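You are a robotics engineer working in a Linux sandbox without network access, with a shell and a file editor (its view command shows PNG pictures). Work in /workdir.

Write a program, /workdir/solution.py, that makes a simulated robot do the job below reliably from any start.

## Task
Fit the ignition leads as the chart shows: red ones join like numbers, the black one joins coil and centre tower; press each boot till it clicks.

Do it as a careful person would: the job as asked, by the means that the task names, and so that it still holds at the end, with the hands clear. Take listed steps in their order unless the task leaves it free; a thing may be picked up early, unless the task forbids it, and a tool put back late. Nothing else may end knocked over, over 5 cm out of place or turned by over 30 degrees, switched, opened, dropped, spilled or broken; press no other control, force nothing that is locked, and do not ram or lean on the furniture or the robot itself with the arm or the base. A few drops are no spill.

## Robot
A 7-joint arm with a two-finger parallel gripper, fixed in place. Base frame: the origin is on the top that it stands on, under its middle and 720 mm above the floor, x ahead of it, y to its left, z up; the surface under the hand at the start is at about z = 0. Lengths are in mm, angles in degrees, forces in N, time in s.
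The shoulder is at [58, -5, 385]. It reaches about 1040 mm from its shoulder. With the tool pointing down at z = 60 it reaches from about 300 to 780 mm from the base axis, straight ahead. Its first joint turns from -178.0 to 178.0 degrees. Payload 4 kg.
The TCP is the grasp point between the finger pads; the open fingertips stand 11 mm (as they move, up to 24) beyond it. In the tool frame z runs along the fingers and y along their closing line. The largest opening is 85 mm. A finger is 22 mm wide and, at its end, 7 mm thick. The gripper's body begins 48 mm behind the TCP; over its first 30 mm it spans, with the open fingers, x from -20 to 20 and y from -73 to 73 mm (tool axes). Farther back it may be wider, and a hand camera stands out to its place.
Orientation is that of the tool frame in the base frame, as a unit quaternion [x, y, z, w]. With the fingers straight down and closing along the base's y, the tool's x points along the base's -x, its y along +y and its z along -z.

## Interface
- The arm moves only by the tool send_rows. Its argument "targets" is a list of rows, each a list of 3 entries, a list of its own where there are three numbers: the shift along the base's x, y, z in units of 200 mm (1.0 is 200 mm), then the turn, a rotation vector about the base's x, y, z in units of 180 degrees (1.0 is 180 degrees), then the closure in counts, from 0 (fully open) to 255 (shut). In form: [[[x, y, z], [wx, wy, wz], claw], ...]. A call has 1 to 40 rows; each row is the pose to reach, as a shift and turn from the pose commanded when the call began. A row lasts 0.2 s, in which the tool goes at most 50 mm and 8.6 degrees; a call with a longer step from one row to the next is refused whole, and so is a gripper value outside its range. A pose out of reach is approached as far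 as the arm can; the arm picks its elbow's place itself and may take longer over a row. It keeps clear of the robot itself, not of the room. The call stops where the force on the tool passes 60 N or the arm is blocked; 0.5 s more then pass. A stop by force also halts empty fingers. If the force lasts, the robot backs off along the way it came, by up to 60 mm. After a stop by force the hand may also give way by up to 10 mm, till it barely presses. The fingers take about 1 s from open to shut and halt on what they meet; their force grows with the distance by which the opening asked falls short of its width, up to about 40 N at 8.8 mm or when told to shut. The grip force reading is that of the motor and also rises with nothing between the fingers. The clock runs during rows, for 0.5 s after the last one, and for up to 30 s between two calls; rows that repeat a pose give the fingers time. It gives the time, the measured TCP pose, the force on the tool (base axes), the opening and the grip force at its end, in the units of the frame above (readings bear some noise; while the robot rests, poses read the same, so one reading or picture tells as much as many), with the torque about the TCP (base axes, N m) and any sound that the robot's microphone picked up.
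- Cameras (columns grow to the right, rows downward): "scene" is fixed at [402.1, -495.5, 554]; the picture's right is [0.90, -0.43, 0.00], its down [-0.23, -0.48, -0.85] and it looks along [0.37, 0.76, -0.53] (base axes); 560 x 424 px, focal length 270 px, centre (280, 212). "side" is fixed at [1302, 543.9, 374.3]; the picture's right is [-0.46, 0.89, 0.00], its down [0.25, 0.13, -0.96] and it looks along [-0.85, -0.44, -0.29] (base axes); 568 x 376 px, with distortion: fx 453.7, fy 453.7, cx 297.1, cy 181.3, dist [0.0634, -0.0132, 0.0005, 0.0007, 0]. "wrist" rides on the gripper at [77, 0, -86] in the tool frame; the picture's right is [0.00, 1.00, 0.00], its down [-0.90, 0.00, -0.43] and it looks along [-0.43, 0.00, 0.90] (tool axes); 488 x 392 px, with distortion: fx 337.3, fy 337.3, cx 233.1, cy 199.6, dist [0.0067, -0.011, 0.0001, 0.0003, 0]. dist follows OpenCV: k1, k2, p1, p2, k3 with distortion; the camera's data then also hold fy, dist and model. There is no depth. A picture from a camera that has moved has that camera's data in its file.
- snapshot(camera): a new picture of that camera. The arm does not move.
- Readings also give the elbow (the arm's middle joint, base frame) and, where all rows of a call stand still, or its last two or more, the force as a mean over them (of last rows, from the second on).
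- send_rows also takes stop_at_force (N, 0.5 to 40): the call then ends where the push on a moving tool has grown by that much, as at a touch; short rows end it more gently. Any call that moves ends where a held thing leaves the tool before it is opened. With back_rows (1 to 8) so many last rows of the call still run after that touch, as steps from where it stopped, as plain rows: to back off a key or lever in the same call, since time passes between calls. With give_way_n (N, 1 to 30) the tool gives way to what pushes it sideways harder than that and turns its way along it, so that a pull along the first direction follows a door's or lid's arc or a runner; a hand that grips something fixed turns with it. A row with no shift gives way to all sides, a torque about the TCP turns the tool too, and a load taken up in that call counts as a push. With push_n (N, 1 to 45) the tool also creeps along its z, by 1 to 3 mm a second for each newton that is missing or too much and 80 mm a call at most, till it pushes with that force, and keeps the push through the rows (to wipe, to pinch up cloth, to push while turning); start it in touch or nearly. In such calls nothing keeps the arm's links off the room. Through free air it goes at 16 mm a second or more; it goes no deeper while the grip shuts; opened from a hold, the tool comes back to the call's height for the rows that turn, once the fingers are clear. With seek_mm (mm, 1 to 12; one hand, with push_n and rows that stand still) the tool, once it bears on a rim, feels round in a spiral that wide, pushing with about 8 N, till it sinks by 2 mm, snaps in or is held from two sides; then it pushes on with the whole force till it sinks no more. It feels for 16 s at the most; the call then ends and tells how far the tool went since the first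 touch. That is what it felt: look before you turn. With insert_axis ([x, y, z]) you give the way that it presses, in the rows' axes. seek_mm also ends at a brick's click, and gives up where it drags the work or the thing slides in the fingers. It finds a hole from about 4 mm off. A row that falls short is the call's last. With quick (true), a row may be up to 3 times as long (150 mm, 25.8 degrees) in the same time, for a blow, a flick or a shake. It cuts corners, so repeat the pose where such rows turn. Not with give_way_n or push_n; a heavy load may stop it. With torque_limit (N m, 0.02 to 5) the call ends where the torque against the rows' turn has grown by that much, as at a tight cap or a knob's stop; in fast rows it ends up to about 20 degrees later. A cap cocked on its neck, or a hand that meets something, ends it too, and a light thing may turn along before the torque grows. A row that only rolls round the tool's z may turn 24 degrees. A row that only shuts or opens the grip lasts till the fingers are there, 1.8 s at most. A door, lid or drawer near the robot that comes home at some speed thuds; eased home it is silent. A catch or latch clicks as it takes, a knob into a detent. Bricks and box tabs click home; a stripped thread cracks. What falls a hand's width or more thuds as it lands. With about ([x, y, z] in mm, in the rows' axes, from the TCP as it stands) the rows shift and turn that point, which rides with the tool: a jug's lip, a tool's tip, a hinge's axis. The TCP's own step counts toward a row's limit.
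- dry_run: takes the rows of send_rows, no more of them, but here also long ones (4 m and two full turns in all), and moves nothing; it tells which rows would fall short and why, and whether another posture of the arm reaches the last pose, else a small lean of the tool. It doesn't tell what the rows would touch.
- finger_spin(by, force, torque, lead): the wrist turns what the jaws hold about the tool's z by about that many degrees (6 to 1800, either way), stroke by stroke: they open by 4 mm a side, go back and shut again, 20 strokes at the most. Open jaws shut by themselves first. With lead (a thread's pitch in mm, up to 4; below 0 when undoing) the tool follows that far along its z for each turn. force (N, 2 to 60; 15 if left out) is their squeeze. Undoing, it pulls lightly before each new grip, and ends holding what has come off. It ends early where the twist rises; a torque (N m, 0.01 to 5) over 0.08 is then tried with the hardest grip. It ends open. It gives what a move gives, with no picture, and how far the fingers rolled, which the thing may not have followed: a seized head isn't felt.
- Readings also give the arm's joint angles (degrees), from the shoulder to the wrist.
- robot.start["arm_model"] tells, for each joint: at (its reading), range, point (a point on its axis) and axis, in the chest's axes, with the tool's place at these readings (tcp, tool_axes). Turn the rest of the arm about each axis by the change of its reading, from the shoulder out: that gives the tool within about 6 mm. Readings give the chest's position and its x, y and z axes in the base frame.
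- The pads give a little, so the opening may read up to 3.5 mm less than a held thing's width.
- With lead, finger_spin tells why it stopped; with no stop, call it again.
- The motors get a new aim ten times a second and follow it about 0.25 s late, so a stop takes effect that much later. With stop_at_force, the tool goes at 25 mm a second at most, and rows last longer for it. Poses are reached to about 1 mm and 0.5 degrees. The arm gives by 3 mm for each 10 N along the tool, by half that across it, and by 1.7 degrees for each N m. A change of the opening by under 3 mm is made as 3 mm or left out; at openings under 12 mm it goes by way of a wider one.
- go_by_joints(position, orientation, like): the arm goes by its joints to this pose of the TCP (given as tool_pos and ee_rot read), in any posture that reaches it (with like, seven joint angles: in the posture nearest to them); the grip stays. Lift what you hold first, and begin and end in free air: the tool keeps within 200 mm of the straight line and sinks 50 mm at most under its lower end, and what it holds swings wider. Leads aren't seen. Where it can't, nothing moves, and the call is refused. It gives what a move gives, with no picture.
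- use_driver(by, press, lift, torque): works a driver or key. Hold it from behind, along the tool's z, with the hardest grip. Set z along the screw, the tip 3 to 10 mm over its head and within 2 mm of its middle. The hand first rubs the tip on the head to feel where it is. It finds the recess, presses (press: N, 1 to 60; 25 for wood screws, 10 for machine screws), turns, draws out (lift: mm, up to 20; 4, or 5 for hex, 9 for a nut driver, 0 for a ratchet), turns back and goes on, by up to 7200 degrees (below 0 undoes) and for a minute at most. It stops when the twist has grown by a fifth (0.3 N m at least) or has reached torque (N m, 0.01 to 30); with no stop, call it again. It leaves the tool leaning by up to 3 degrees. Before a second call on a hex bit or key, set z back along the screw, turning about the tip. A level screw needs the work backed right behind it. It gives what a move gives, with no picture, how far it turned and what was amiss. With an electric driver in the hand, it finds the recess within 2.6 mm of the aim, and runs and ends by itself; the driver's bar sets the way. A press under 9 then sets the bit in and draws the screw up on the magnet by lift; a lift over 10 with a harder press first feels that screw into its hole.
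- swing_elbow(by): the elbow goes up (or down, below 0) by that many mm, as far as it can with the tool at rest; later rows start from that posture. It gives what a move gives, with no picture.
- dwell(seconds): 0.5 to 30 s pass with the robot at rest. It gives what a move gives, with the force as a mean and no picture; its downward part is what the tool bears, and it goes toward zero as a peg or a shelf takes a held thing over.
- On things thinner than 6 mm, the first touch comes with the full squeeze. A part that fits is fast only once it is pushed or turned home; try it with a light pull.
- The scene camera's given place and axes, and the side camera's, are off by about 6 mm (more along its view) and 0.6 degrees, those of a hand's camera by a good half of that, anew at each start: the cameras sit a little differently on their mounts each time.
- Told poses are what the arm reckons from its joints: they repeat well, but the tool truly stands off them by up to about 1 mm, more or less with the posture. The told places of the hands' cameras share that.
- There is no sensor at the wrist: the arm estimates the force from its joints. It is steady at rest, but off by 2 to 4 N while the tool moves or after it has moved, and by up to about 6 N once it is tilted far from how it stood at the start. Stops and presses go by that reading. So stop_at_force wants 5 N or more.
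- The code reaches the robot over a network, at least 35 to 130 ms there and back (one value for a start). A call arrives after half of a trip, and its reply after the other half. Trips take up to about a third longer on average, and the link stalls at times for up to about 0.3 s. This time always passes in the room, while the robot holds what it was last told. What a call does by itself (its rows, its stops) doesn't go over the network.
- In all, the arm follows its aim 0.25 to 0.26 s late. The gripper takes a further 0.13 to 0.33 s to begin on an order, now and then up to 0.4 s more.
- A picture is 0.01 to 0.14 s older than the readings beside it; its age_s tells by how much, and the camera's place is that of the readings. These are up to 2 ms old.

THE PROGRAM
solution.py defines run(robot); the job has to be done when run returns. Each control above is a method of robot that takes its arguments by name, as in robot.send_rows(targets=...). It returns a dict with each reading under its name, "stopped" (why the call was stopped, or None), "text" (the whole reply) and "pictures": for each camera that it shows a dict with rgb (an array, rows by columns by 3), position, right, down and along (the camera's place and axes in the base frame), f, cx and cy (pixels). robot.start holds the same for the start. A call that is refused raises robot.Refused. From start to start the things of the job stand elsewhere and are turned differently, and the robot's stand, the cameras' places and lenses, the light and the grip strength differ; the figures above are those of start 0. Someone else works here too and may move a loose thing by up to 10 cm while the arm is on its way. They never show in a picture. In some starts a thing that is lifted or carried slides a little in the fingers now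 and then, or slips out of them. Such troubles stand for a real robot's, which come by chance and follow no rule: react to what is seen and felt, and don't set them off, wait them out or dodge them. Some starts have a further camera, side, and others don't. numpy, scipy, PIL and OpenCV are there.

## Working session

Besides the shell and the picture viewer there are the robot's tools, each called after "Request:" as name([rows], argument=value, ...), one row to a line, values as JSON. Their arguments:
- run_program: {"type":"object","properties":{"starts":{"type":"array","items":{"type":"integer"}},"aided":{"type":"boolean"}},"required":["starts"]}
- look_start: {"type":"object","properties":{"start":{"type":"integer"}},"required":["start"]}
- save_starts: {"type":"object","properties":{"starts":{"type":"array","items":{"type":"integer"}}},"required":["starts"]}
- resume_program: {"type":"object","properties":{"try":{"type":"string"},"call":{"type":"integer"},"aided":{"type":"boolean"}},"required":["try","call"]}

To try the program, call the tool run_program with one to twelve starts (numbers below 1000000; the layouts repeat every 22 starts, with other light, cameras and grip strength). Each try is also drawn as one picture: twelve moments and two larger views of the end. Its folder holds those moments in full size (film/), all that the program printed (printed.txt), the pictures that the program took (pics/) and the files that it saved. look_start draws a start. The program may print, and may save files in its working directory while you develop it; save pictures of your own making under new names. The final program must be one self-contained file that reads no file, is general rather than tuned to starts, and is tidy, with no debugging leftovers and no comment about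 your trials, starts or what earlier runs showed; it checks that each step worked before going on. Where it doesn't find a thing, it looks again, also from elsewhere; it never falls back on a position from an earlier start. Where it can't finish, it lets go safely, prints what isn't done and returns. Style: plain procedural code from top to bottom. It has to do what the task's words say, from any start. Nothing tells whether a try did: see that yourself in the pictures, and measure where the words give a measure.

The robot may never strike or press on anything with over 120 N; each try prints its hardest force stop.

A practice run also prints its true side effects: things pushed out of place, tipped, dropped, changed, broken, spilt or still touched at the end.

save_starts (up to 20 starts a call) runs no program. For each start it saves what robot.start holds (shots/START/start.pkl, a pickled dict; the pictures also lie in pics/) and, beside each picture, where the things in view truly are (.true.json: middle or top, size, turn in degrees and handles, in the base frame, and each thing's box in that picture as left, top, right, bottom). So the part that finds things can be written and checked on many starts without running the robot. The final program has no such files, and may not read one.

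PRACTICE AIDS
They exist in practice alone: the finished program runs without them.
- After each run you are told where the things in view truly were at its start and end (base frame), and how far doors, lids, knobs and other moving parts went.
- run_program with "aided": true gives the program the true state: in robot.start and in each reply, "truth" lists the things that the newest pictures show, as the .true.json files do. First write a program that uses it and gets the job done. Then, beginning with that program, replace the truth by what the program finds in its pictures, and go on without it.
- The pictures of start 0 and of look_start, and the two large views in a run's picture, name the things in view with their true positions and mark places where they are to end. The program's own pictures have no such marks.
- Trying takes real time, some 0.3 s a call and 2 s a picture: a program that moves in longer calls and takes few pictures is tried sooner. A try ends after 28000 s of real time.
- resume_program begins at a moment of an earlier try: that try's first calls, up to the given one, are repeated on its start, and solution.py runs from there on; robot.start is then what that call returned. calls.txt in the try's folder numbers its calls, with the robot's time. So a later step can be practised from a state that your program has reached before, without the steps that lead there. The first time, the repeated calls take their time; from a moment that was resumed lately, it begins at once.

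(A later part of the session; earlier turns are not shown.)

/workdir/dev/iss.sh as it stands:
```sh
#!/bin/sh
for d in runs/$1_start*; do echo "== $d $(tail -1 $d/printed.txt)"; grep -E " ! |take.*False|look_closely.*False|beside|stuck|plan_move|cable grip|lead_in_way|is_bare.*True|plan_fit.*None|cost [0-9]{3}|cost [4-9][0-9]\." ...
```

```bash
cd /workdir && cp -r src dev/src_v9 && ./build.sh && wc -l solution.py && python -c "import ast;ast.parse(open('solution.py').read())" && cat src/e_work.py
```

```text
1586 solution.py
1586 solution.py


# ---------------------------------------------------------------- moving and looking

# Places of the hand, and pairs of a camera place and what it looks at, in the board frame.
HOME = (-80, -200, 420)
SURVEY = [((130, -150, 530), (0, -100, 20)), ((-90, -20, 610), (-90, -90, 0)),
          ((-300, -150, 530), (-170, -100, 20)), ((-90, -380, 450), (-90, -90, 50))]
SECOND_SURVEY = [((120, -300, 480), (60, -60, 40)), ((-290, -300, 480), (-260, -60, 40)),
                 ((-90, -200, 640), (-90, -40, 0))]
LABEL_VIEWS = [((20, -60, 350), (-20, -10, 0), -30), ((-10, -200, 280), (-40, 0, 40), -90),
               ((-200, -60, 350), (-150, -10, 0), -150)]


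def steer(job, waypoints, force=20, long_way=0):
    """Go slowly through waypoints near the work. False if the hand meets something."""
    return all(glide(job, [waypoint], 0.5, long_way, stop_at_force=force) for waypoint in waypoints)


def withdraw(job, p, r):
    """Bring the empty hand out from among the leads. Where it catches on one, go back and try a way beside it."""
    start_p, start_r = job.p, job.r
    dodges = [[(start_p + aside, start_r), (p + aside, r)]
              for aside in (40 * r[:, 1], -40 * r[:, 1], -90 * job.axes[:, 1])]
    for way in [[(p, r)]] + dodges:
        steer(job, way, 12)
        if not job.reply["stopped"]:
            return
        steer(job, [(start_p, start_r)], 12)
    steer(job, [(p, r)], 40)


def travel(job, p, r):
    """Move through free air, rolling the hand whichever way suits the joints."""
    rooms = [follow(job.arm, job.joints, *sweep(job.p, job.r, p[None], r[None], 24, way))[1][0] for way in (0, 1)]
    return glide(job, [(p, r)], long_way=int(rooms[0] < 5 and rooms[1] > rooms[0] + 5))


def go_home(job):
    """Rise, go above the loose leads, open the hand and take up an easy posture."""
    p, r = to_base(job, HOME), yawed(job.yaw - 90) @ TOOL_DOWN
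    if job.p[2] < 330:
        withdraw(job, np.r_[0.7 * job.p[:2] + 0.3 * p[:2], 350], sweep(job.p, job.r, p, r, 3)[1][0])
    job.opening = 85
    travel(job, p, r)
    easy = np.array([[bearing(p - (60, 0, 0)), 30, 0, 90, 0, 60, 0]])
    p0, r0 = forward(job.arm, easy)[:2]
    easy = follow(job.arm, easy, *sweep(p0, r0, p[None], r0, 10))[0][0]
    easy[6] = wrap(job.yaw - 90 - lean_and_roll(r0)[1][0])
    if np.abs(job.joints - easy).max() > 15:
        try:
            quat = Rotation.from_matrix(r).as_quat()
            note_reply(job, job.robot.go_by_joints(position=p.tolist(), orientation=quat.tolist(), like=easy.tolist()))
            job.p, job.r = job.at, job.at_r
        except job.robot.Refused:
            pass


def snap(job):
    return as_view(job.robot.snapshot(camera="wrist")["pictures"]["wrist"])


def look(job):
    return find_colours(job, remounted(snap(job), job.mount_error))


def aim(job, eye, target, top=-90):
    """Point the hand camera at a place on the board, from as near to `eye` as the arm easily gets."""
    eye, target = to_base(job, eye), to_base(job, target)
    inward, turned = grid(np.arange(-180, 241, 30), (0, -25, 25, -50, 50)).T
    eyes = eye - np.outer(inward, unit(np.r_[eye[:2] - (60, 0), 0]))
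    targets = target - np.outer(inward / 4, unit(np.r_[target[:2] - (60, 0), 0]))
    p, r = camera_pose(job, eyes, targets, yawed(job.yaw + top + turned)[..., 0])
    cost = path_cost(job, NO_CABLES, job.joints, (job.p, job.r), [(p, r)], 85, 20)[0]
    k = np.argmin(np.abs(inward) + 3 * np.abs(turned) + 40 * cost)
    glide(job, [(p[k], r[k])])


def survey(job, places):
    views = []
    for place in places:
        aim(job, *place)
        views.append(find_colours(job, registered(job, remounted(snap(job), job.mount_error))))
    return views


def places_round(point):
    """Camera places that show a point on the board from three sides, clear of the fingers."""
    u, v, z = np.clip(point, (-520, -330, 0), (380, 160, 150))
    return [((u + du, v + dv, 470), (u, v + 50, z)) for du, dv in ((-120, -90), (0, -240), (120, -90))]


def find_board(job):
    """Find the board, and measure it and the hand camera. False if it can't be found."""
    views = [as_view(picture) for picture in job.robot.start["pictures"].values()]
    shift(job, UP * (HOME[2] - job.p[2]))
    for attempt in range(3):
        score, *place = search_board(views)
        if score > 0.6:
            place_board(job, *place)
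            go_home(job)
            raw = []
            for place in LABEL_VIEWS + SURVEY:
                aim(job, *place)
                raw.append(snap(job))
            if calibrate(job, raw):
                read_light(job, [remounted(view, job.mount_error) for view in raw])
                return True
        for angle in (-70, -35, 0, 35, 70):
            travel(job, yawed(angle) @ (400 + 60 * attempt, 0, 500), yawed(angle) @ TOOL_DOWN)
            views.append(snap(job))
    return False


# ---------------------------------------------------------------- taking a boot

def side_views(job, cables, boot):
    """From in front of a boot, swing the hand round it to each side as far as is free, and look."""
    front, views = (job.p, job.r), []
    for side in (-1, 1):
        angles = np.array((28, 20, 12))
        swings = turn(np.outer(np.radians(side * angles), boot.axis))
        p, r = boot.mouth + swings @ (front[0] - boot.mouth), swings @ front[1]
        cost = path_cost(job, cables, job.joints, front, [(p, r)], job.opening, 5)[0] - angles / 8
        k = cost.argmin()
        if cost[k] < 2 and steer(job, [(p[k], r[k])]):
            views.append(look(job))
        steer(job, [front])
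    return views


def look_closely(job, scene, grasp):
    """Go in front of the chosen boot, measure it from near and correct the grasp. False if it isn't there."""
    boot, job.opening = grasp.boot, grasp.opening
    far, near = way_in(grasp.p, grasp.r, grasp.inward)[:2]
    if not (steer(job, [far], long_way=grasp.long_way) and steer(job, [near])):
        return False
    views = side_views(job, cables_beside(scene, boot), boot) + [look(job)]
    views += scene.views if len(views) < 2 else []
    starts = boot.mouth + 5 * np.r_[np.zeros((2, 3)), np.eye(3), -np.eye(3)]
    mouths, axes, _ = fit_boots(views, boot.colour, starts, np.tile(boot.axis, (len(starts), 1)), 2.0, 4.0)
    mouths, axes, scores = fit_boots(views, boot.colour, mouths, axes, 0.9, 1.2)
    k = scores.argmax()
    if scores[k] < 0.45 or norm(mouths[k] - boot.mouth) > 25 or axes[k] @ boot.axis < 0.8:
        return False
    boot.mouth, boot.axis, boot.score = mouths[k], axes[k], scores[k]
    rest_on_bench(boot)
    grasp.inward = unit(grasp.inward - (grasp.inward @ boot.axis) * boot.axis)
    grasp.r = grip_frame(boot.axis, grasp.inward, np.array(grasp.slant))
    grasp.p = boot.mouth - grasp.r @ grasp.mouth
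    grasp.opening = min(OPENINGS, key=lambda opening: finger_cost(views, grasp.p, grasp.r, grasp.inward, opening))
    return True


def holding(job):
    return 14.5 < job.reply["width"] < 18.7


def take(job, grasp):
    """Close the fingers on the boot, and note how it lies in them. False if they didn't get it, and it alone."""
    if grasp.opening != job.opening:
        set_fingers(job, grasp.opening)
    if not steer(job, [(grasp.p - 20 * grasp.inward, grasp.r)]):
        return False
    glide(job, [(grasp.p + job.p - job.at, grasp.r)], 0.15, stop_at_force=9)
    if (grasp.p - job.at) @ grasp.inward > min(2.5, grasp.depth - 2.5):
        return False
    mouth, axis = (grasp.boot.mouth - job.at) @ job.at_r, grasp.boot.axis @ job.at_r
    job.mouth, job.slant = mouth * (1, 0, 1), np.degrees(np.arctan2(axis[2], axis[0]))
    set_fingers(job, 0)
    return holding(job)


# ---------------------------------------------------------------- pressing it on

# Where to try round a terminal, along the hand's heading and across it, as a boot may slide in the fingers.
SEARCH = [(0, 0), (3, 0), (-3, 0), (6, 0), (-6, 0), (0, 3), (0, -3)]


def nudge(job, p):
    """One short step, then stand still for a steady force reading."""
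    return send(job, np.array([p] * 3), np.array([job.r] * 3))


def press(job, seat):
    """Press the boot straight down from above a terminal. Gives "home", "beside", "stuck" or "lost"."""
    steer(job, [(seat + (SEATED + 5) * UP, job.r)])
    nudge(job, job.p + (seat - job.at) * (1, 1, 0))
    rest, side = job.force, job.p[:2]
    for step in range(16):
        if not holding(job):
            return "lost"
        nudge(job, np.r_[side, job.p[2] - (8 if step == 0 else 4)])
        push, depth = job.force - rest, seat[2] + SEATED - job.at[2]
        if job.heard and depth > 10:
            return "home"
        if push[2] > 9 and depth < 8 or depth > SEATED + 9 and push[2] < 15:
            return "beside"
        if push[2] > 44:
            break
        if depth > 6:
            side = side + np.clip(0.15 * push[:2], -1.5, 1.5)
    return "stuck"


def wrist_allows(job, p, r):
    """Whether the last joint can turn far enough for a move. At its end the arm would swing its elbow down instead."""
    return abs(follow(job.arm, job.joints, *sweep(job.p, job.r, p[None], r[None], 12))[0][0, 6]) < job.arm.limits[6, 1]


def carry(job, grasp, waypoints):
    """Take the held boot through waypoints, and note the way back. False if it is stopped or lost."""
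    for waypoint in waypoints:
        grasp.way_back.insert(0, (job.p, job.r))
        if not (wrist_allows(job, *waypoint) and steer(job, [waypoint]) and holding(job)):
            return False
    return True


def fit(job, plan):
    """Carry the held boot to its terminal and press it till it clicks."""
    seat, r = seat_pose(job, plan.name, plan.heading, np.array(job.slant), job.mouth)
    if not carry(job, plan.grasp, way_up(job.p, job.r)):
        return False
    way = way_to_seat(job, job.p, job.r, seat, r, plan.trail if plan.hangs_free else None, plan.early, plan.low)
    if not carry(job, plan.grasp, way):
        return False
    ahead = yawed(job.yaw + plan.heading)
    for along, aside in SEARCH:
        outcome = press(job, seat + ahead @ (along, aside, 0))
        if outcome == "home":
            return True
        glide(job, [(np.r_[job.at[:2], seat[2] + SEATED + 8], r)], 0.2)
        if outcome != "beside":
            break
    return False


def let_go(job, plan):
    """Open the fingers round the fitted boot and back away, on the side away from its cable."""
    glide(job, [(job.at + 0.5 * UP, job.r)], 0.2)
    set_fingers(job, RELEASE_OPENING)
    cable_side = np.sign(yawed(job.yaw + plan.trail)[:, 0] @ job.r[:, 1])
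    off_boot, clear = way_out(job.p, job.r, 0 if plan.lead.ends[0].on else -40 * cable_side)
    steer(job, [off_boot])
    withdraw(job, *clear)


def put_back(job, grasp):
    """Lay the boot, if it is still held, back where it was taken, and draw the open hand away."""
    if holding(job) and grasp.way_back:
        steer(job, grasp.way_back[:-1])
        steer(job, [(grasp.p + 6 * UP, grasp.r)], 9)
    set_fingers(job, 30)
    withdraw(job, job.p + 30 * UP - 70 * job.r[:, 2], job.r)


def move_lead(job, plan):
    """Take a lead by its cable and bring it to the front. If it snags on the engine, put it back."""
    job.opening, (p, r) = CABLE_OPENING, plan.way[1]
    if steer(job, [plan.way[0], (p - 20 * r[:, 2], r)]):
        if not glide(job, [(p + 4 * r[:, 2], r)], 0.15, stop_at_force=9):
            nudge(job, job.at - 2 * r[:, 2])
        set_fingers(job, 0)
        for k in range(2, len(plan.way) - 1) if 3 < job.reply["width"] < 12 else ():
            if not steer(job, [plan.way[k]], 12):
                if to_board(job, job.at)[1] > -80:
                    steer(job, plan.way[k - 1:0:-1], 12)
                break
    set_fingers(job, CABLE_OPENING)
    withdraw(job, job.p - 110 * job.r[:, 2], job.r)
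    job.failures = []


# ---------------------------------------------------------------- the job

def next_pair(job):
    """The pair of terminals to work on: one that is half done comes first. None if none is left."""
    left = [pair for pair in PAIRS if not job.fitted >= set(pair) and job.misses[pair] < 12]
    return min(left, key=job.fitted.isdisjoint, default=None)


def plan_next(job, scene, pair):
    """A plan for one more end of this pair, or None; and the leads that it was chosen from."""
    anchor = next((name for name in pair if name in job.fitted), None)
    leads = [lead for lead in scene.leads if lead.colour == colour_for(pair[0]) and lead.ends[0].on == anchor]
    names = [name for name in pair if name != anchor and (anchor or name != "coil")]
    return plan_fit(job, scene, leads, names) if leads else None, leads


def look_again(job, views, places):
    views = views + survey(job, places)
    go_home(job)
    return views


def check_boots(job, views):
    """Note which terminals have their boots on. Those in doubt are looked at from more sides."""
    for name in sorted(job.clicked):
        bare = is_bare(job, views, name)
        if bare is None and name in job.in_doubt:
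            bare = is_bare(job, look_again(job, views, places_round(TERMINALS[name])), name)
        if bare is not None:
            job.fitted = job.fitted - {name} if bare else job.fitted | {name}
            job.in_doubt.discard(name)


def all_seen(job, scene):
    """Whether every lead that is still to be fitted has been traced well from end to end."""
    traced = sum(len(lead.ends) == 2 and lead.cost < 150 for lead in scene.leads)
    return traced == sum(not job.fitted >= set(pair) for pair in PAIRS)


def fit_next(job, views, pair):
    """Take a boot and press it on one terminal of the pair, or else clear the way. True if a boot was fitted."""
    scene = read_scene(job, views)
    plan, leads = plan_next(job, scene, pair)
    places = [] if all_seen(job, scene) else SECOND_SURVEY
    if plan and (plan.cost > AWKWARD_PLAN or plan.grasp.boot.score < 0.65 or job.misses[pair] > 1):
        places = places + places_round(to_board(job, plan.grasp.boot.mouth))
    elif leads and not plan:
        places = places + places_round(to_board(job, leads[0].cable[-1]))
    if places:
        scene = read_scene(job, look_again(job, views, places))
        plan, leads = plan_next(job, scene, pair)
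    cost, wanted = (plan.cost, plan.lead) if plan else (np.inf, leads[0] if leads else None)
    just_moved = job.misses[pair] and not job.failures
    awkward = cost > (WORST_PLAN if just_moved else AWKWARD_PLAN) and (plan or job.misses[pair])
    in_way = lead_in_way(job, scene, wanted) if job.misses[pair] < 6 else None
    for lead, limit in ((in_way, WORST_PLAN), (awkward and wanted, min(cost, WORST_PLAN))):
        move = lead and plan_move(job, scene, lead, wanted)
        if move and move.cost < limit:
            move_lead(job, move)
            return False
    if cost > WORST_PLAN:
        return False
    if look_closely(job, scene, plan.grasp) and take(job, plan.grasp) and fit(job, plan):
        for names in (job.clicked, job.fitted, job.in_doubt):
            names.add(plan.name)
        job.failures, job.misses[pair] = [], 0
        let_go(job, plan)
        return True
    job.failures.append(plan.grasp)
    put_back(job, plan.grasp)
    return False


def fit_all(job):
    """Look over the bench, check the boots that are on and fit one more, until none is left."""
    for _ in range(50):
        go_home(job)
        views = survey(job, SURVEY)
        if not next_pair(job):
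            job.in_doubt |= job.clicked
        check_boots(job, views)
        pair = next_pair(job)
        if not pair:
            break
        if not fit_next(job, views, pair):
            job.misses[pair] += 1
    go_home(job)


def report(job):
    missing, unseen = sorted(set(TERMINALS) - job.fitted), sorted(job.in_doubt & job.fitted)
    if missing:
        print("Not done: no boot is fitted on " + ", ".join(missing) + ".")
    if unseen:
        print("Not sure: a boot clicked on " + ", ".join(unseen) + ", but it couldn't be seen there.")
    if not missing and not unseen:
        print("All five leads are fitted.")


def run(robot):
    job = SimpleNamespace(robot=robot, arm=read_arm(robot.start), opening=85,
                          clicked=set(), fitted=set(), in_doubt=set(), failures=[], misses=dict.fromkeys(PAIRS, 0))
    note_reply(job, robot.start)
    job.p, job.r = job.at, job.at_r
    camera = as_view(robot.start["pictures"]["wrist"])
    job.camera_p, job.camera_r = job.r.T @ (camera.eye - job.p), job.r.T @ camera.axes
    try:
        if find_board(job):
            fit_all(job)
        else:
            print("The engine board wasn't found.")
    except robot.Refused as refusal:
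        print("A move was refused:", refusal)
        set_fingers(job, 30)
        go_home(job)
    report(job)
```

Request:
run_program(starts=[284,306,328,350,276,285,279,270], aided=true)

```text
start 284: the program ran to its end; ended at 1022 s after 473 calls; force stops 0; side effects: none; picture: runs/025_start284/film.png
truly, at the start (base frame, mm): red ignition lead middle [553.0, 19.0, -9.0]; red lead boot middle [739.0, -16.0, -137.0], turned -35.0 degrees; red lead boot middle [324.0, 94.0, 8.0], turned 66.0 degrees; red ignition lead middle [721.0, -224.0, 8.0]; red lead boot middle [885.0, -415.0, 8.0], turned -136.0 degrees; red lead boot middle [594.0, -11.0, 24.0], turned -146.0 degrees; red ignition lead middle [616.0, -99.0, 4.0]; red lead boot middle [811.0, -258.0, 8.0], turned -128.0 degrees; red lead boot middle [422.0, 62.0, 8.0], turned -130.0 degrees; red ignition lead middle [625.0, -227.0, 4.0]; red lead boot middle [804.0, -404.0, 8.0], turned -135.0 degrees; red lead boot middle [446.0, -49.0, 8.0], turned -135.0 degrees; black ignition lead middle [459.0, -105.0, 5.0]; black lead boot middle [560.0, -225.0, 8.0], turned -140.0 degrees; black lead boot middle [358.0, 16.0, 8.0], turned -140.0 degrees
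truly, at the end (base frame, mm): red ignition lead middle [462.0, -274.0, 221.0]; red lead boot middle [495.0, -290.0, 100.0], turned 136.0 degrees; red lead boot middle [373.0, -203.0, 119.0], turned -19.0 degrees; red ignition lead middle [499.0, -298.0, 222.0]; red lead boot middle [595.0, -392.0, 99.0], turned -148.0 degrees; red lead boot middle [406.0, -170.0, 119.0], turned 169.0 degrees; red ignition lead middle [545.0, -326.0, 216.0]; red lead boot middle [646.0, -443.0, 99.0], turned -23.0 degrees; red lead boot middle [439.0, -203.0, 119.0], turned 78.0 degrees; red ignition lead middle [472.0, -294.0, 236.0]; red lead boot middle [544.0, -341.0, 99.0], turned -113.0 degrees; red lead boot middle [406.0, -235.0, 119.0], turned -52.0 degrees; black ignition lead middle [354.0, -153.0, 210.0]; black lead boot middle [304.0, -99.0, 135.0], turned -48.0 degrees; black lead boot middle [405.0, -202.0, 127.0], turned 59.0 degrees
All five leads are fitted.
fitted 10 misses 0 time 1022.2 link room 108

start 306: the program ran to its end; ended at 1042 s after 481 calls; force stops 0; side effects: none; picture: runs/025_start306/film.png
truly, at the start (base frame, mm): red ignition lead middle [553.0, 19.0, -9.0]; red lead boot middle [738.0, -16.0, -137.0], turned -35.0 degrees; red lead boot middle [324.0, 94.0, 8.0], turned 66.0 degrees; red ignition lead middle [721.0, -224.0, 8.0]; red lead boot middle [885.0, -415.0, 8.0], turned -136.0 degrees; red lead boot middle [594.0, -11.0, 24.0], turned -146.0 degrees; red ignition lead middle [616.0, -99.0, 4.0]; red lead boot middle [811.0, -258.0, 8.0], turned -128.0 degrees; red lead boot middle [422.0, 62.0, 8.0], turned -130.0 degrees; red ignition lead middle [625.0, -227.0, 4.0]; red lead boot middle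 [804.0, -404.0, 8.0], turned -135.0 degrees; red lead boot middle [446.0, -49.0, 8.0], turned -135.0 degrees; black ignition lead middle [459.0, -104.0, 5.0]; black lead boot middle [560.0, -225.0, 8.0], turned -140.0 degrees; black lead boot middle [358.0, 16.0, 8.0], turned -140.0 degrees; lead chart middle [405.0, -452.0, 133.0], turned 134.0 degrees
truly, at the end (base frame, mm): red ignition lead middle [438.0, -256.0, 237.0]; red lead boot middle [494.0, -290.0, 99.0], turned 149.0 degrees; red lead boot middle [373.0, -202.0, 119.0], turned -18.0 degrees; red ignition lead middle [503.0, -285.0, 221.0]; red lead boot middle [595.0, -392.0, 99.0], turned -25.0 degrees; red lead boot middle [406.0, -169.0, 119.0], turned 67.0 degrees; red ignition lead middle [545.0, -327.0, 215.0]; red lead boot middle [646.0, -443.0, 99.0], turned -16.0 degrees; red lead boot middle [439.0, -202.0, 119.0], turned 78.0 degrees; red ignition lead middle [476.0, -288.0, 236.0]; red lead boot middle [544.0, -341.0, 99.0], turned -114.0 degrees; red lead boot middle [406.0, -235.0, 119.0], turned -49.0 degrees; black ignition lead middle [356.0, -153.0, 211.0]; black lead boot middle [405.0, -202.0, 127.0], turned -91.0 degrees; black lead boot middle [304.0, -99.0, 135.0], turned 147.0 degrees
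All five leads are fitted.
fitted 10 misses 0 time 1042.2 link room 131

start 328: the program ran to its end; ended at 1036 s after 480 calls; force stops 0; side effects: none; picture: runs/025_start328/film.png
truly, at the start (base frame, mm): red ignition lead middle [553.0, 19.0, -9.0]; red lead boot middle [738.0, -16.0, -137.0], turned -35.0 degrees; red lead boot middle [324.0, 94.0, 8.0], turned 66.0 degrees; red ignition lead middle [721.0, -224.0, 8.0]; red lead boot middle [885.0, -415.0, 8.0], turned -136.0 degrees; red lead boot middle [594.0, -11.0, 24.0], turned -146.0 degrees; red ignition lead middle [616.0, -99.0, 4.0]; red lead boot middle [811.0, -258.0, 8.0], turned -128.0 degrees; red lead boot middle [422.0, 62.0, 8.0], turned -130.0 degrees; red ignition lead middle [625.0, -227.0, 4.0]; red lead boot middle [804.0, -404.0, 8.0], turned -135.0 degrees; red lead boot middle [446.0, -49.0, 8.0], turned -135.0 degrees; black ignition lead middle [459.0, -105.0, 5.0]; black lead boot middle [560.0, -225.0, 8.0], turned -140.0 degrees; black lead boot middle [358.0, 16.0, 8.0], turned -140.0 degrees
truly, at the end (base frame, mm): red ignition lead middle [436.0, -253.0, 237.0]; red lead boot middle [494.0, -290.0, 99.0], turned 143.0 degrees; red lead boot middle [373.0, -202.0, 119.0], turned -18.0 degrees; red ignition lead middle [502.0, -286.0, 221.0]; red lead boot middle [595.0, -392.0, 99.0], turned -37.0 degrees; red lead boot middle [406.0, -169.0, 119.0], turned 98.0 degrees; red ignition lead middle [544.0, -327.0, 215.0]; red lead boot middle [646.0, -443.0, 99.0], turned -14.0 degrees; red lead boot middle [439.0, -202.0, 119.0], turned 78.0 degrees; red ignition lead middle [479.0, -289.0, 236.0]; red lead boot middle [544.0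, -341.0, 99.0], turned -114.0 degrees; red lead boot middle [406.0, -235.0, 119.0], turned -43.0 degrees; black ignition lead middle [356.0, -151.0, 210.0]; black lead boot middle [304.0, -99.0, 135.0], turned -17.0 degrees; black lead boot middle [405.0, -202.0, 127.0], turned 89.0 degrees
All five leads are fitted.
fitted 10 misses 0 time 1035.5 link room 130

start 350: the program ran to its end; ended at 1300 s after 605 calls; force stops 0; side effects: none; picture: runs/025_start350/film.png
truly, at the start (base frame, mm): red ignition lead middle [553.0, 19.0, -9.0]; red lead boot middle [738.0, -16.0, -137.0], turned -35.0 degrees; red lead boot middle [324.0, 94.0, 8.0], turned 66.0 degrees; red ignition lead middle [721.0, -224.0, 8.0]; red lead boot middle [885.0, -415.0, 8.0], turned -136.0 degrees; red lead boot middle [594.0, -11.0, 24.0], turned -146.0 degrees; red ignition lead middle [616.0, -99.0, 4.0]; red lead boot middle [811.0, -258.0, 8.0], turned -128.0 degrees; red lead boot middle [422.0, 62.0, 8.0], turned -130.0 degrees; red ignition lead middle [625.0, -227.0, 4.0]; red lead boot middle [804.0, -404.0, 8.0], turned -135.0 degrees; red lead boot middle [446.0, -49.0, 8.0], turned -135.0 degrees; black ignition lead middle [459.0, -104.0, 5.0]; black lead boot middle [560.0, -225.0, 8.0], turned -140.0 degrees; black lead boot middle [358.0, 16.0, 8.0], turned -140.0 degrees
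truly, at the end (base frame, mm): red ignition lead middle [456.0, -266.0, 234.0]; red lead boot middle [494.0, -290.0, 99.0], turned 104.0 degrees; red lead boot middle [374.0, -203.0, 122.0], turned -22.0 degrees; red ignition lead middle [504.0, -285.0, 222.0]; red lead boot middle [595.0, -392.0, 99.0], turned -67.0 degrees; red lead boot middle [406.0, -170.0, 119.0], turned 98.0 degrees; red ignition lead middle [546.0, -325.0, 215.0]; red lead boot middle [646.0, -442.0, 99.0], turned -16.0 degrees; red lead boot middle [439.0, -202.0, 119.0], turned 78.0 degrees; red ignition lead middle [473.0, -291.0, 236.0]; red lead boot middle [544.0, -341.0, 99.0], turned -106.0 degrees; red lead boot middle [406.0, -234.0, 119.0], turned -39.0 degrees; black ignition lead middle [355.0, -152.0, 210.0]; black lead boot middle [304.0, -99.0, 135.0], turned -20.0 degrees; black lead boot middle [405.0, -202.0, 127.0], turned 91.0 degrees
All five leads are fitted.
fitted 10 misses 3 time 1300.2 link room 126

start 276: the program ran to its end; ended at 1008 s after 463 calls; force stops 0; side effects: none; picture: runs/025_start276/film.png
truly, at the start (base frame, mm): red ignition lead middle [398.0, 131.0, 4.0]; red lead boot middle [649.0, 155.0, 8.0], turned -85.0 degrees; red lead boot middle [147.0, 109.0, 8.0], turned -88.0 degrees; red ignition lead middle [531.0, 63.0, 11.0]; red lead boot middle [776.0, 106.0, 8.0], turned 90.0 degrees; red lead boot middle [300.0, -32.0, 18.0], turned -64.0 degrees; red ignition lead middle [484.0, 79.0, 4.0]; red lead boot middle [736.0, 75.0, 8.0], turned -91.0 degrees; red lead boot middle [232.0, 83.0, 8.0], turned -91.0 degrees; red ignition lead middle [651.0, 2.0, 4.0]; red lead boot middle [901.0, -27.0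, 8.0], turned -96.0 degrees; red lead boot middle [400.0, 28.0, 8.0], turned -95.0 degrees; black ignition lead middle [407.0, -38.0, 10.0]; black lead boot middle [562.0, -62.0, 16.0], turned 82.0 degrees; black lead boot middle [251.0, -19.0, 8.0], turned -97.0 degrees; lead chart middle [496.0, -307.0, 133.0], turned 173.0 degrees
truly, at the end (base frame, mm): red ignition lead middle [612.0, -100.0, 215.0]; red lead boot middle [770.0, -106.0, 99.0], turned -58.0 degrees; red lead boot middle [453.0, -83.0, 119.0], turned 57.0 degrees; red ignition lead middle [420.0, -139.0, 182.0]; red lead boot middle [407.0, -129.0, 119.0], turned -162.0 degrees; red lead boot middle [553.0, -106.0, 100.0], turned -139.0 degrees; red ignition lead middle [552.0, -100.0, 221.0]; red lead boot middle [698.0, -106.0, 99.0], turned -68.0 degrees; red lead boot middle [407.0, -83.0, 119.0], turned 22.0 degrees; red ignition lead middle [542.0, -126.0, 236.0]; red lead boot middle [626.0, -106.0, 99.0], turned -78.0 degrees; red lead boot middle [453.0, -129.0, 119.0], turned 31.0 degrees; black ignition lead middle [353.0, -114.0, 209.0]; black lead boot middle [429.0, -107.0, 128.0], turned -126.0 degrees; black lead boot middle [285.0, -106.0, 135.0], turned -131.0 degrees
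All five leads are fitted.
fitted 10 misses 0 time 1008.4 link room 130

start 285: the program ran to its end; ended at 1040 s after 464 calls; force stops 0; side effects: none; picture: runs/025_start285/film.png
truly, at the start (base frame, mm): red ignition lead middle [484.0, 276.0, 9.0]; red lead boot middle [272.0, 141.0, 9.0], turned 125.0 degrees; red lead boot middle [711.0, 385.0, 8.0], turned -66.0 degrees; red ignition lead middle [452.0, 133.0, 4.0]; red lead boot middle [287.0, -58.0, 8.0], turned 139.0 degrees; red lead boot middle [624.0, 316.0, 8.0], turned 133.0 degrees; red ignition lead middle [519.0, 273.0, 4.0]; red lead boot middle [346.0, 90.0, 8.0], turned 132.0 degrees; red lead boot middle [692.0, 455.0, 8.0], turned 131.0 degrees; red ignition lead middle [367.0, 211.0, 4.0]; red lead boot middle [178.0, 44.0, 8.0], turned 131.0 degrees; red lead boot middle [559.0, 375.0, 8.0], turned 130.0 degrees; black ignition lead middle [509.0, 365.0, 5.0]; black lead boot middle [393.0, 259.0, 8.0], turned 132.0 degrees; black lead boot middle [625.0, 470.0, 8.0], turned 132.0 degrees
truly, at the end (base frame, mm): red ignition lead middle [318.0, 311.0, 220.0]; red lead boot middle [209.0, 218.0, 99.0], turned -51.0 degrees; red lead boot middle [431.0, 407.0, 119.0], turned -102.0 degrees; red ignition lead middle [346.0, 387.0, 238.0]; red lead boot middle [311.0, 320.0, 101.0], turned 138.0 degrees; red lead boot middle [399.0, 441.0, 119.0], turned -115.0 degrees; red ignition lead middle [305.0, 346.0, 237.0]; red lead boot middle [260.0, 269.0, 100.0], turned 67.0 degrees; red lead boot middle [366.0, 407.0, 119.0], turned -71.0 degrees; red ignition lead middle [277.0, 272.0, 215.0]; red lead boot middle [159.0, 167.0, 99.0], turned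 168.0 degrees; red lead boot middle [399.0, 375.0, 119.0], turned -96.0 degrees; black ignition lead middle [447.0, 461.0, 210.0]; black lead boot middle [501.0, 510.0, 135.0], turned -170.0 degrees; black lead boot middle [399.0, 408.0, 127.0], turned -21.0 degrees
All five leads are fitted.
fitted 10 misses 1 time 1040.1 link room 121

start 279: the program ran to its end; ended at 1078 s after 503 calls; force stops 0; side effects: none; picture: runs/025_start279/film.png
truly, at the start (base frame, mm): red ignition lead middle [607.0, 147.0, 4.0]; red lead boot middle [438.0, -40.0, 8.0], turned 138.0 degrees; red lead boot middle [776.0, 334.0, 8.0], turned 138.0 degrees; red ignition lead middle [447.0, 83.0, 4.0]; red lead boot middle [241.0, -63.0, 8.0], turned 125.0 degrees; red lead boot middle [653.0, 228.0, 8.0], turned 125.0 degrees; red ignition lead middle [586.0, 272.0, 11.0]; red lead boot middle [540.0, 28.0, 9.0], turned 1.0 degrees; red lead boot middle [692.0, 497.0, 9.0], turned 146.0 degrees; red ignition lead middle [542.0, 214.0, 4.0]; red lead boot middle [357.0, 45.0, 8.0], turned 141.0 degrees; red lead boot middle [738.0, 372.0, 8.0], turned 132.0 degrees; black ignition lead middle [560.0, 266.0, 5.0]; black lead boot middle [441.0, 164.0, 8.0], turned 134.0 degrees; black lead boot middle [689.0, 355.0, 8.0], turned 122.0 degrees
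truly, at the end (base frame, mm): red ignition lead middle [378.0, 272.0, 237.0]; red lead boot middle [331.0, 198.0, 100.0], turned 117.0 degrees; red lead boot middle [436.0, 337.0, 119.0], turned -82.0 degrees; red ignition lead middle [387.0, 246.0, 222.0]; red lead boot middle [280.0, 147.0, 100.0], turned 92.0 degrees; red lead boot middle [502.0, 337.0, 119.0], turned -42.0 degrees; red ignition lead middle [417.0, 315.0, 238.0]; red lead boot middle [382.0, 249.0, 100.0], turned 87.0 degrees; red lead boot middle [469.0, 370.0, 119.0], turned -30.0 degrees; red ignition lead middle [346.0, 201.0, 214.0]; red lead boot middle [229.0, 96.0, 99.0], turned -158.0 degrees; red lead boot middle [469.0, 304.0, 119.0], turned -146.0 degrees; black ignition lead middle [518.0, 394.0, 209.0]; black lead boot middle [572.0, 439.0, 135.0], turned -176.0 degrees; black lead boot middle [469.0, 337.0, 127.0], turned -22.0 degrees
All five leads are fitted.
fitted 10 misses 1 time 1078.4 link room 89

start 270: the program ran to its end; ended at 1159 s after 513 calls; force stops 0; side effects: none; picture: runs/025_start270/film.png
truly, at the start (base frame, mm): red ignition lead middle [627.0, 158.0, 4.0]; red lead boot middle [465.0, -36.0, 8.0], turned 140.0 degrees; red lead boot middle [789.0, 351.0, 8.0], turned 140.0 degrees; red ignition lead middle [525.0, 68.0, 4.0]; red lead boot middle [357.0, -120.0, 8.0], turned 138.0 degrees; red lead boot middle [692.0, 257.0, 8.0], turned 138.0 degrees; red ignition lead middle [613.0, 272.0, 4.0]; red lead boot middle [450.0, 80.0, 8.0], turned 140.0 degrees; red lead boot middle [777.0, 464.0, 8.0], turned 140.0 degrees; red ignition lead middle [437.0, 100.0, 4.0]; red lead boot middle [268.0, -88.0, 8.0],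 turned 138.0 degrees; red lead boot middle [605.0, 287.0, 8.0], turned 138.0 degrees; black ignition lead middle [579.0, 301.0, 5.0]; black lead boot middle [470.0, 188.0, 8.0], turned 136.0 degrees; black lead boot middle [688.0, 414.0, 8.0], turned 136.0 degrees
truly, at the end (base frame, mm): red ignition lead middle [385.0, 247.0, 221.0]; red lead boot middle [280.0, 147.0, 100.0], turned 158.0 degrees; red lead boot middle [502.0, 337.0, 119.0], turned -90.0 degrees; red ignition lead middle [376.0, 274.0, 236.0]; red lead boot middle [331.0, 198.0, 100.0], turned 148.0 degrees; red lead boot middle [436.0, 337.0, 119.0], turned -129.0 degrees; red ignition lead middle [343.0, 205.0, 216.0]; red lead boot middle [229.0, 97.0, 101.0], turned 158.0 degrees; red lead boot middle [469.0, 304.0, 119.0], turned -78.0 degrees; red ignition lead middle [417.0, 315.0, 237.0]; red lead boot middle [382.0, 249.0, 100.0], turned 148.0 degrees; red lead boot middle [469.0, 370.0, 119.0], turned -105.0 degrees; black ignition lead middle [517.0, 389.0, 210.0]; black lead boot middle [572.0, 439.0, 135.0], turned 157.0 degrees; black lead boot middle [469.0, 337.0, 127.0], turned 25.0 degrees
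All five leads are fitted.
fitted 10 misses 2 time 1158.7 link room 84
```

```bash
cd /workdir && sh dev/iss.sh 025 190; ls runs/025_start350; grep -n "press\|home\|click" runs/025_start350/dev.txt | head -60
```

```text
== runs/025_start270 fitted 10 misses 2 time 1158.7 link room 84
 179.7 take [pic 21] False w 0.0 miss [-0.5  0.1 -0.8] held [12.9  0.  34.2] 35.4
 208.2 plan_fit [pic 25] tower 4 mouth [ 201. -129.   -1.] slant 45 roll -9 depth 6.5 open 30 head 50 trail -171 e00 long 0 grasp 73.7 cost 88.2
 222.7 plan_fit [pic 28] tower 4 mouth [ 201. -129.   -1.] slant 45 roll -9 depth 4.5 open 26 head 50 trail -171 e00 long 0 grasp 67.0 cost 74.1
 222.7 plan_move [pic 28] cost 4.9 red grip [111. -40. 141.] z [ 0.2  0.7 -0.7] end [ 98. -87. 154.] tail [ 181. -100.   34.]
 248.3   cable grip w 5.5 [pic 29]
== runs/025_start276 fitted 10 misses 0 time 1008.4 link room 130
 484.1 press [pic 46] beside 0.1:1,-1,9
== runs/025_start279 fitted 10 misses 1 time 1078.4 link room 89
 444.2 take [pic 45] False w 23.0 miss [ 2.8 -0.  -2.2] held [ 6.1  0.  34.9] 54.8
== runs/025_start284 fitted 10 misses 0 time 1022.2 link room 108
 415.9   ! stopped in row 5: FORCE [] [-1.5  4.2 -3.7] [ -4.3  62.9  41.5  53.8 -15.2 101.3  41.9] [-83.  -48.2 230.8]
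 426.1   ! stopped in row 4: FORCE [] [-2.6  1.9 -3.3] [ -8.4  64.6  40.6  50.1 -13.6 100.7  43.5] [-111.8  -20.5  223.3]
== runs/025_start285 fitted 10 misses 1 time 1040.1 link room 121
 231.5 lead_in_way [pic 26] red [array([ 227., -246.,    8.]), array([-302.,  -94.,    9.])]
 231.5 plan_move [pic 26] cost 7.7 red grip [  32. -170.   24.] z [-0.  0. -1.] end [  -1. -220.   36.] tail [-249. -105.    8.]
 257.5   ! stopped in row 5: FORCE [] [-0.2 -0.9  0.7] [  53.8   69.3   41.7   78.4  -51.5   52.6 -150.8] [  32.3 -170.3   23.4]
 260.4   cable grip w 6.4 [pic 27]
== runs/025_start306 fitted 10 misses 0 time 1042.2 link room 131
== runs/025_start328 fitted 10 misses 0 time 1035.5 link room 130
== runs/025_start350 fitted 10 misses 3 time 1300.2 link room 126
 416.0   ! stopped in row 2: FORCE [] [-5.6  1.8 -5.4] [ -5.8  62.2  39.5  52.3 -15.  103.5  42.4] [-80.8 -51.6 239.5]
 423.4   ! stopped in row 5: the arm was blocked [] [-6.8  2.6 -4.7] [-10.1  64.9  35.   44.4 -12.9 107.1  48.1] [-101.7  -50.1  235.6]
 428.6   ! stopped in row 2: FORCE [] [-4.2  0.7 -9. ] [ -2.3  59.1  37.8  57.9 -13.5 101.7  40.2] [-50.9 -67.9 246.3]
 433.4   ! stopped in row 2: FORCE [] [-4.9  2.6 -5.1] [ -4.7  64.5  37.   47.6 -14.2 105.3  36. ] [-82.3 -81.1 230.2]
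 439.7   ! stopped in row 5: the arm was blocked [] [-6.1  1.2 -8.6] [ -7.2  61.5  32.2  49.8 -11.3 106.3  46.1] [-70.7 -69.8 247.1]
 441.1   ! stopped in row 4: the arm was blocked [] [-7.1 -0.4 -9.7] [ -7.2  61.   29.2  53.4 -15.3 102.2  54.2] [-55.6 -97.9 222.3]
 442.6   ! the arm was blocked [] [-3.9 -0.3 -5.2] [-12.7  60.2  15.6  53.8 -10.2  98.3  53.8] [ -56.1 -114.3  205.5]
 444.9   ! None ['heard: pop'] [-0.9  1.7 -1.3] [ -5.4  -9.9   7.6 116.9  -8.4  49.5  66.6] [ 106.  -114.8  426.5]
 447.0   ! None ['heard: thud'] [-1.5  2.8  1. ] [-30.8  22.5  32.3  72.5 -42.2  94.9 107. ] [-88.4  -7.3 496.5]
 451.4 is_bare [pic 44] plug 4 True
 451.4 plan_fit [pic 44] None
 474.1 plan_fit [pic 50] None
 488.0 is_bare [pic 54] plug 4 True
 715.8   ! stopped in row 12: the held thing left the tool [] [-0.8 -0.6 -1.3] [23.2 51.5 38.6 96.1 -2.5 48.9 33.7] [ -22.  -112.6  157. ]
 968.9   ! stopped in row 5: the held thing left the tool [] [-1.   1.5 -0.8] [ -6.9  76.3  37.   32.5 -12.   74.1  42.3] [-290.4 -137.8  126.7]
calls.txt
dev.txt
film
film.png
log.pkl
pics
printed.txt
solution.py
states.pkl
20: 118.4 press [pic 17, cpu 0.0] home 2.9:0,0,0 6.5:-1,0,3 9.3:-2,-2,2 13.1:0,-2,4 14.8:0,0,10 19.7:0,1,10*
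31: 217.6 press [pic 25, cpu 0.0] home 3.3:1,0,0 7.8:0,0,0 9.6:-1,-1,3 13.3:0,0,3 14.8:0,1,8 16.2:0,0,12 21.4:0,0,11*
41: 311.6 press [pic 32, cpu 0.0] home 3.0:0,-2,0 6.3:0,-3,1 8.1:0,-1,4 11.8:-1,-1,5 13.4:-1,0,10 14.2:-2,0,14 19.0:0,1,13*
51: 404.8 press [pic 40, cpu 0.0] home 3.7:0,0,0 7.3:-1,0,1 10.1:0,-1,5 13.7:0,-2,5 14.9:0,0,10 19.6:0,-1,12*
85: 546.2 press [pic 58, cpu 0.0] home 2.4:0,0,0 6.7:-1,0,1 9.8:-1,-1,4 13.4:1,-1,3 14.6:-2,0,9 16.1:-2,1,15 20.9:0,0,12*
94: 638.4 press [pic 65, cpu 0.0] home 3.8:0,0,0 7.3:0,-1,0 10.2:0,-1,2 13.7:0,-2,4 15.1:-1,-1,9 19.6:-1,0,10*
112: 802.1 press [pic 80, cpu 0.0] home 3.5:0,-1,0 6.5:0,-3,2 10.0:0,-5,4 13.6:0,-2,6 15.5:1,0,11 19.7:0,0,10*
122: 900.4 press [pic 91, cpu 0.0] home 3.0:0,-1,1 6.3:0,-3,2 9.8:0,-2,4 13.3:0,-4,4 14.9:0,0,10 19.6:0,-1,10*
139:1054.7 press [pic 106, cpu 0.0] home 3.4:0,0,0 7.4:-1,-1,0 9.2:-2,-2,3 12.7:-1,0,5 13.7:-2,0,8 14.7:-2,0,13 20.2:-3,0,11*
149:1156.1 press [pic 117, cpu 0.0] home 2.8:0,0,0 5.5:0,-2,0 8.9:-1,-3,3 12.7:-1,-2,4 14.4:-2,-2,10 15.8:-1,-1,16 20.0:-1,0,14*
157:1242.0 press [pic 125, cpu 0.0] home 2.1:0,0,0 6.2:0,0,0 8.9:0,0,1 12.7:-1,1,5 13.5:-2,0,8 14.4:-1,2,12 15.5:-2,3,15 20.3:-1,0,13*
```

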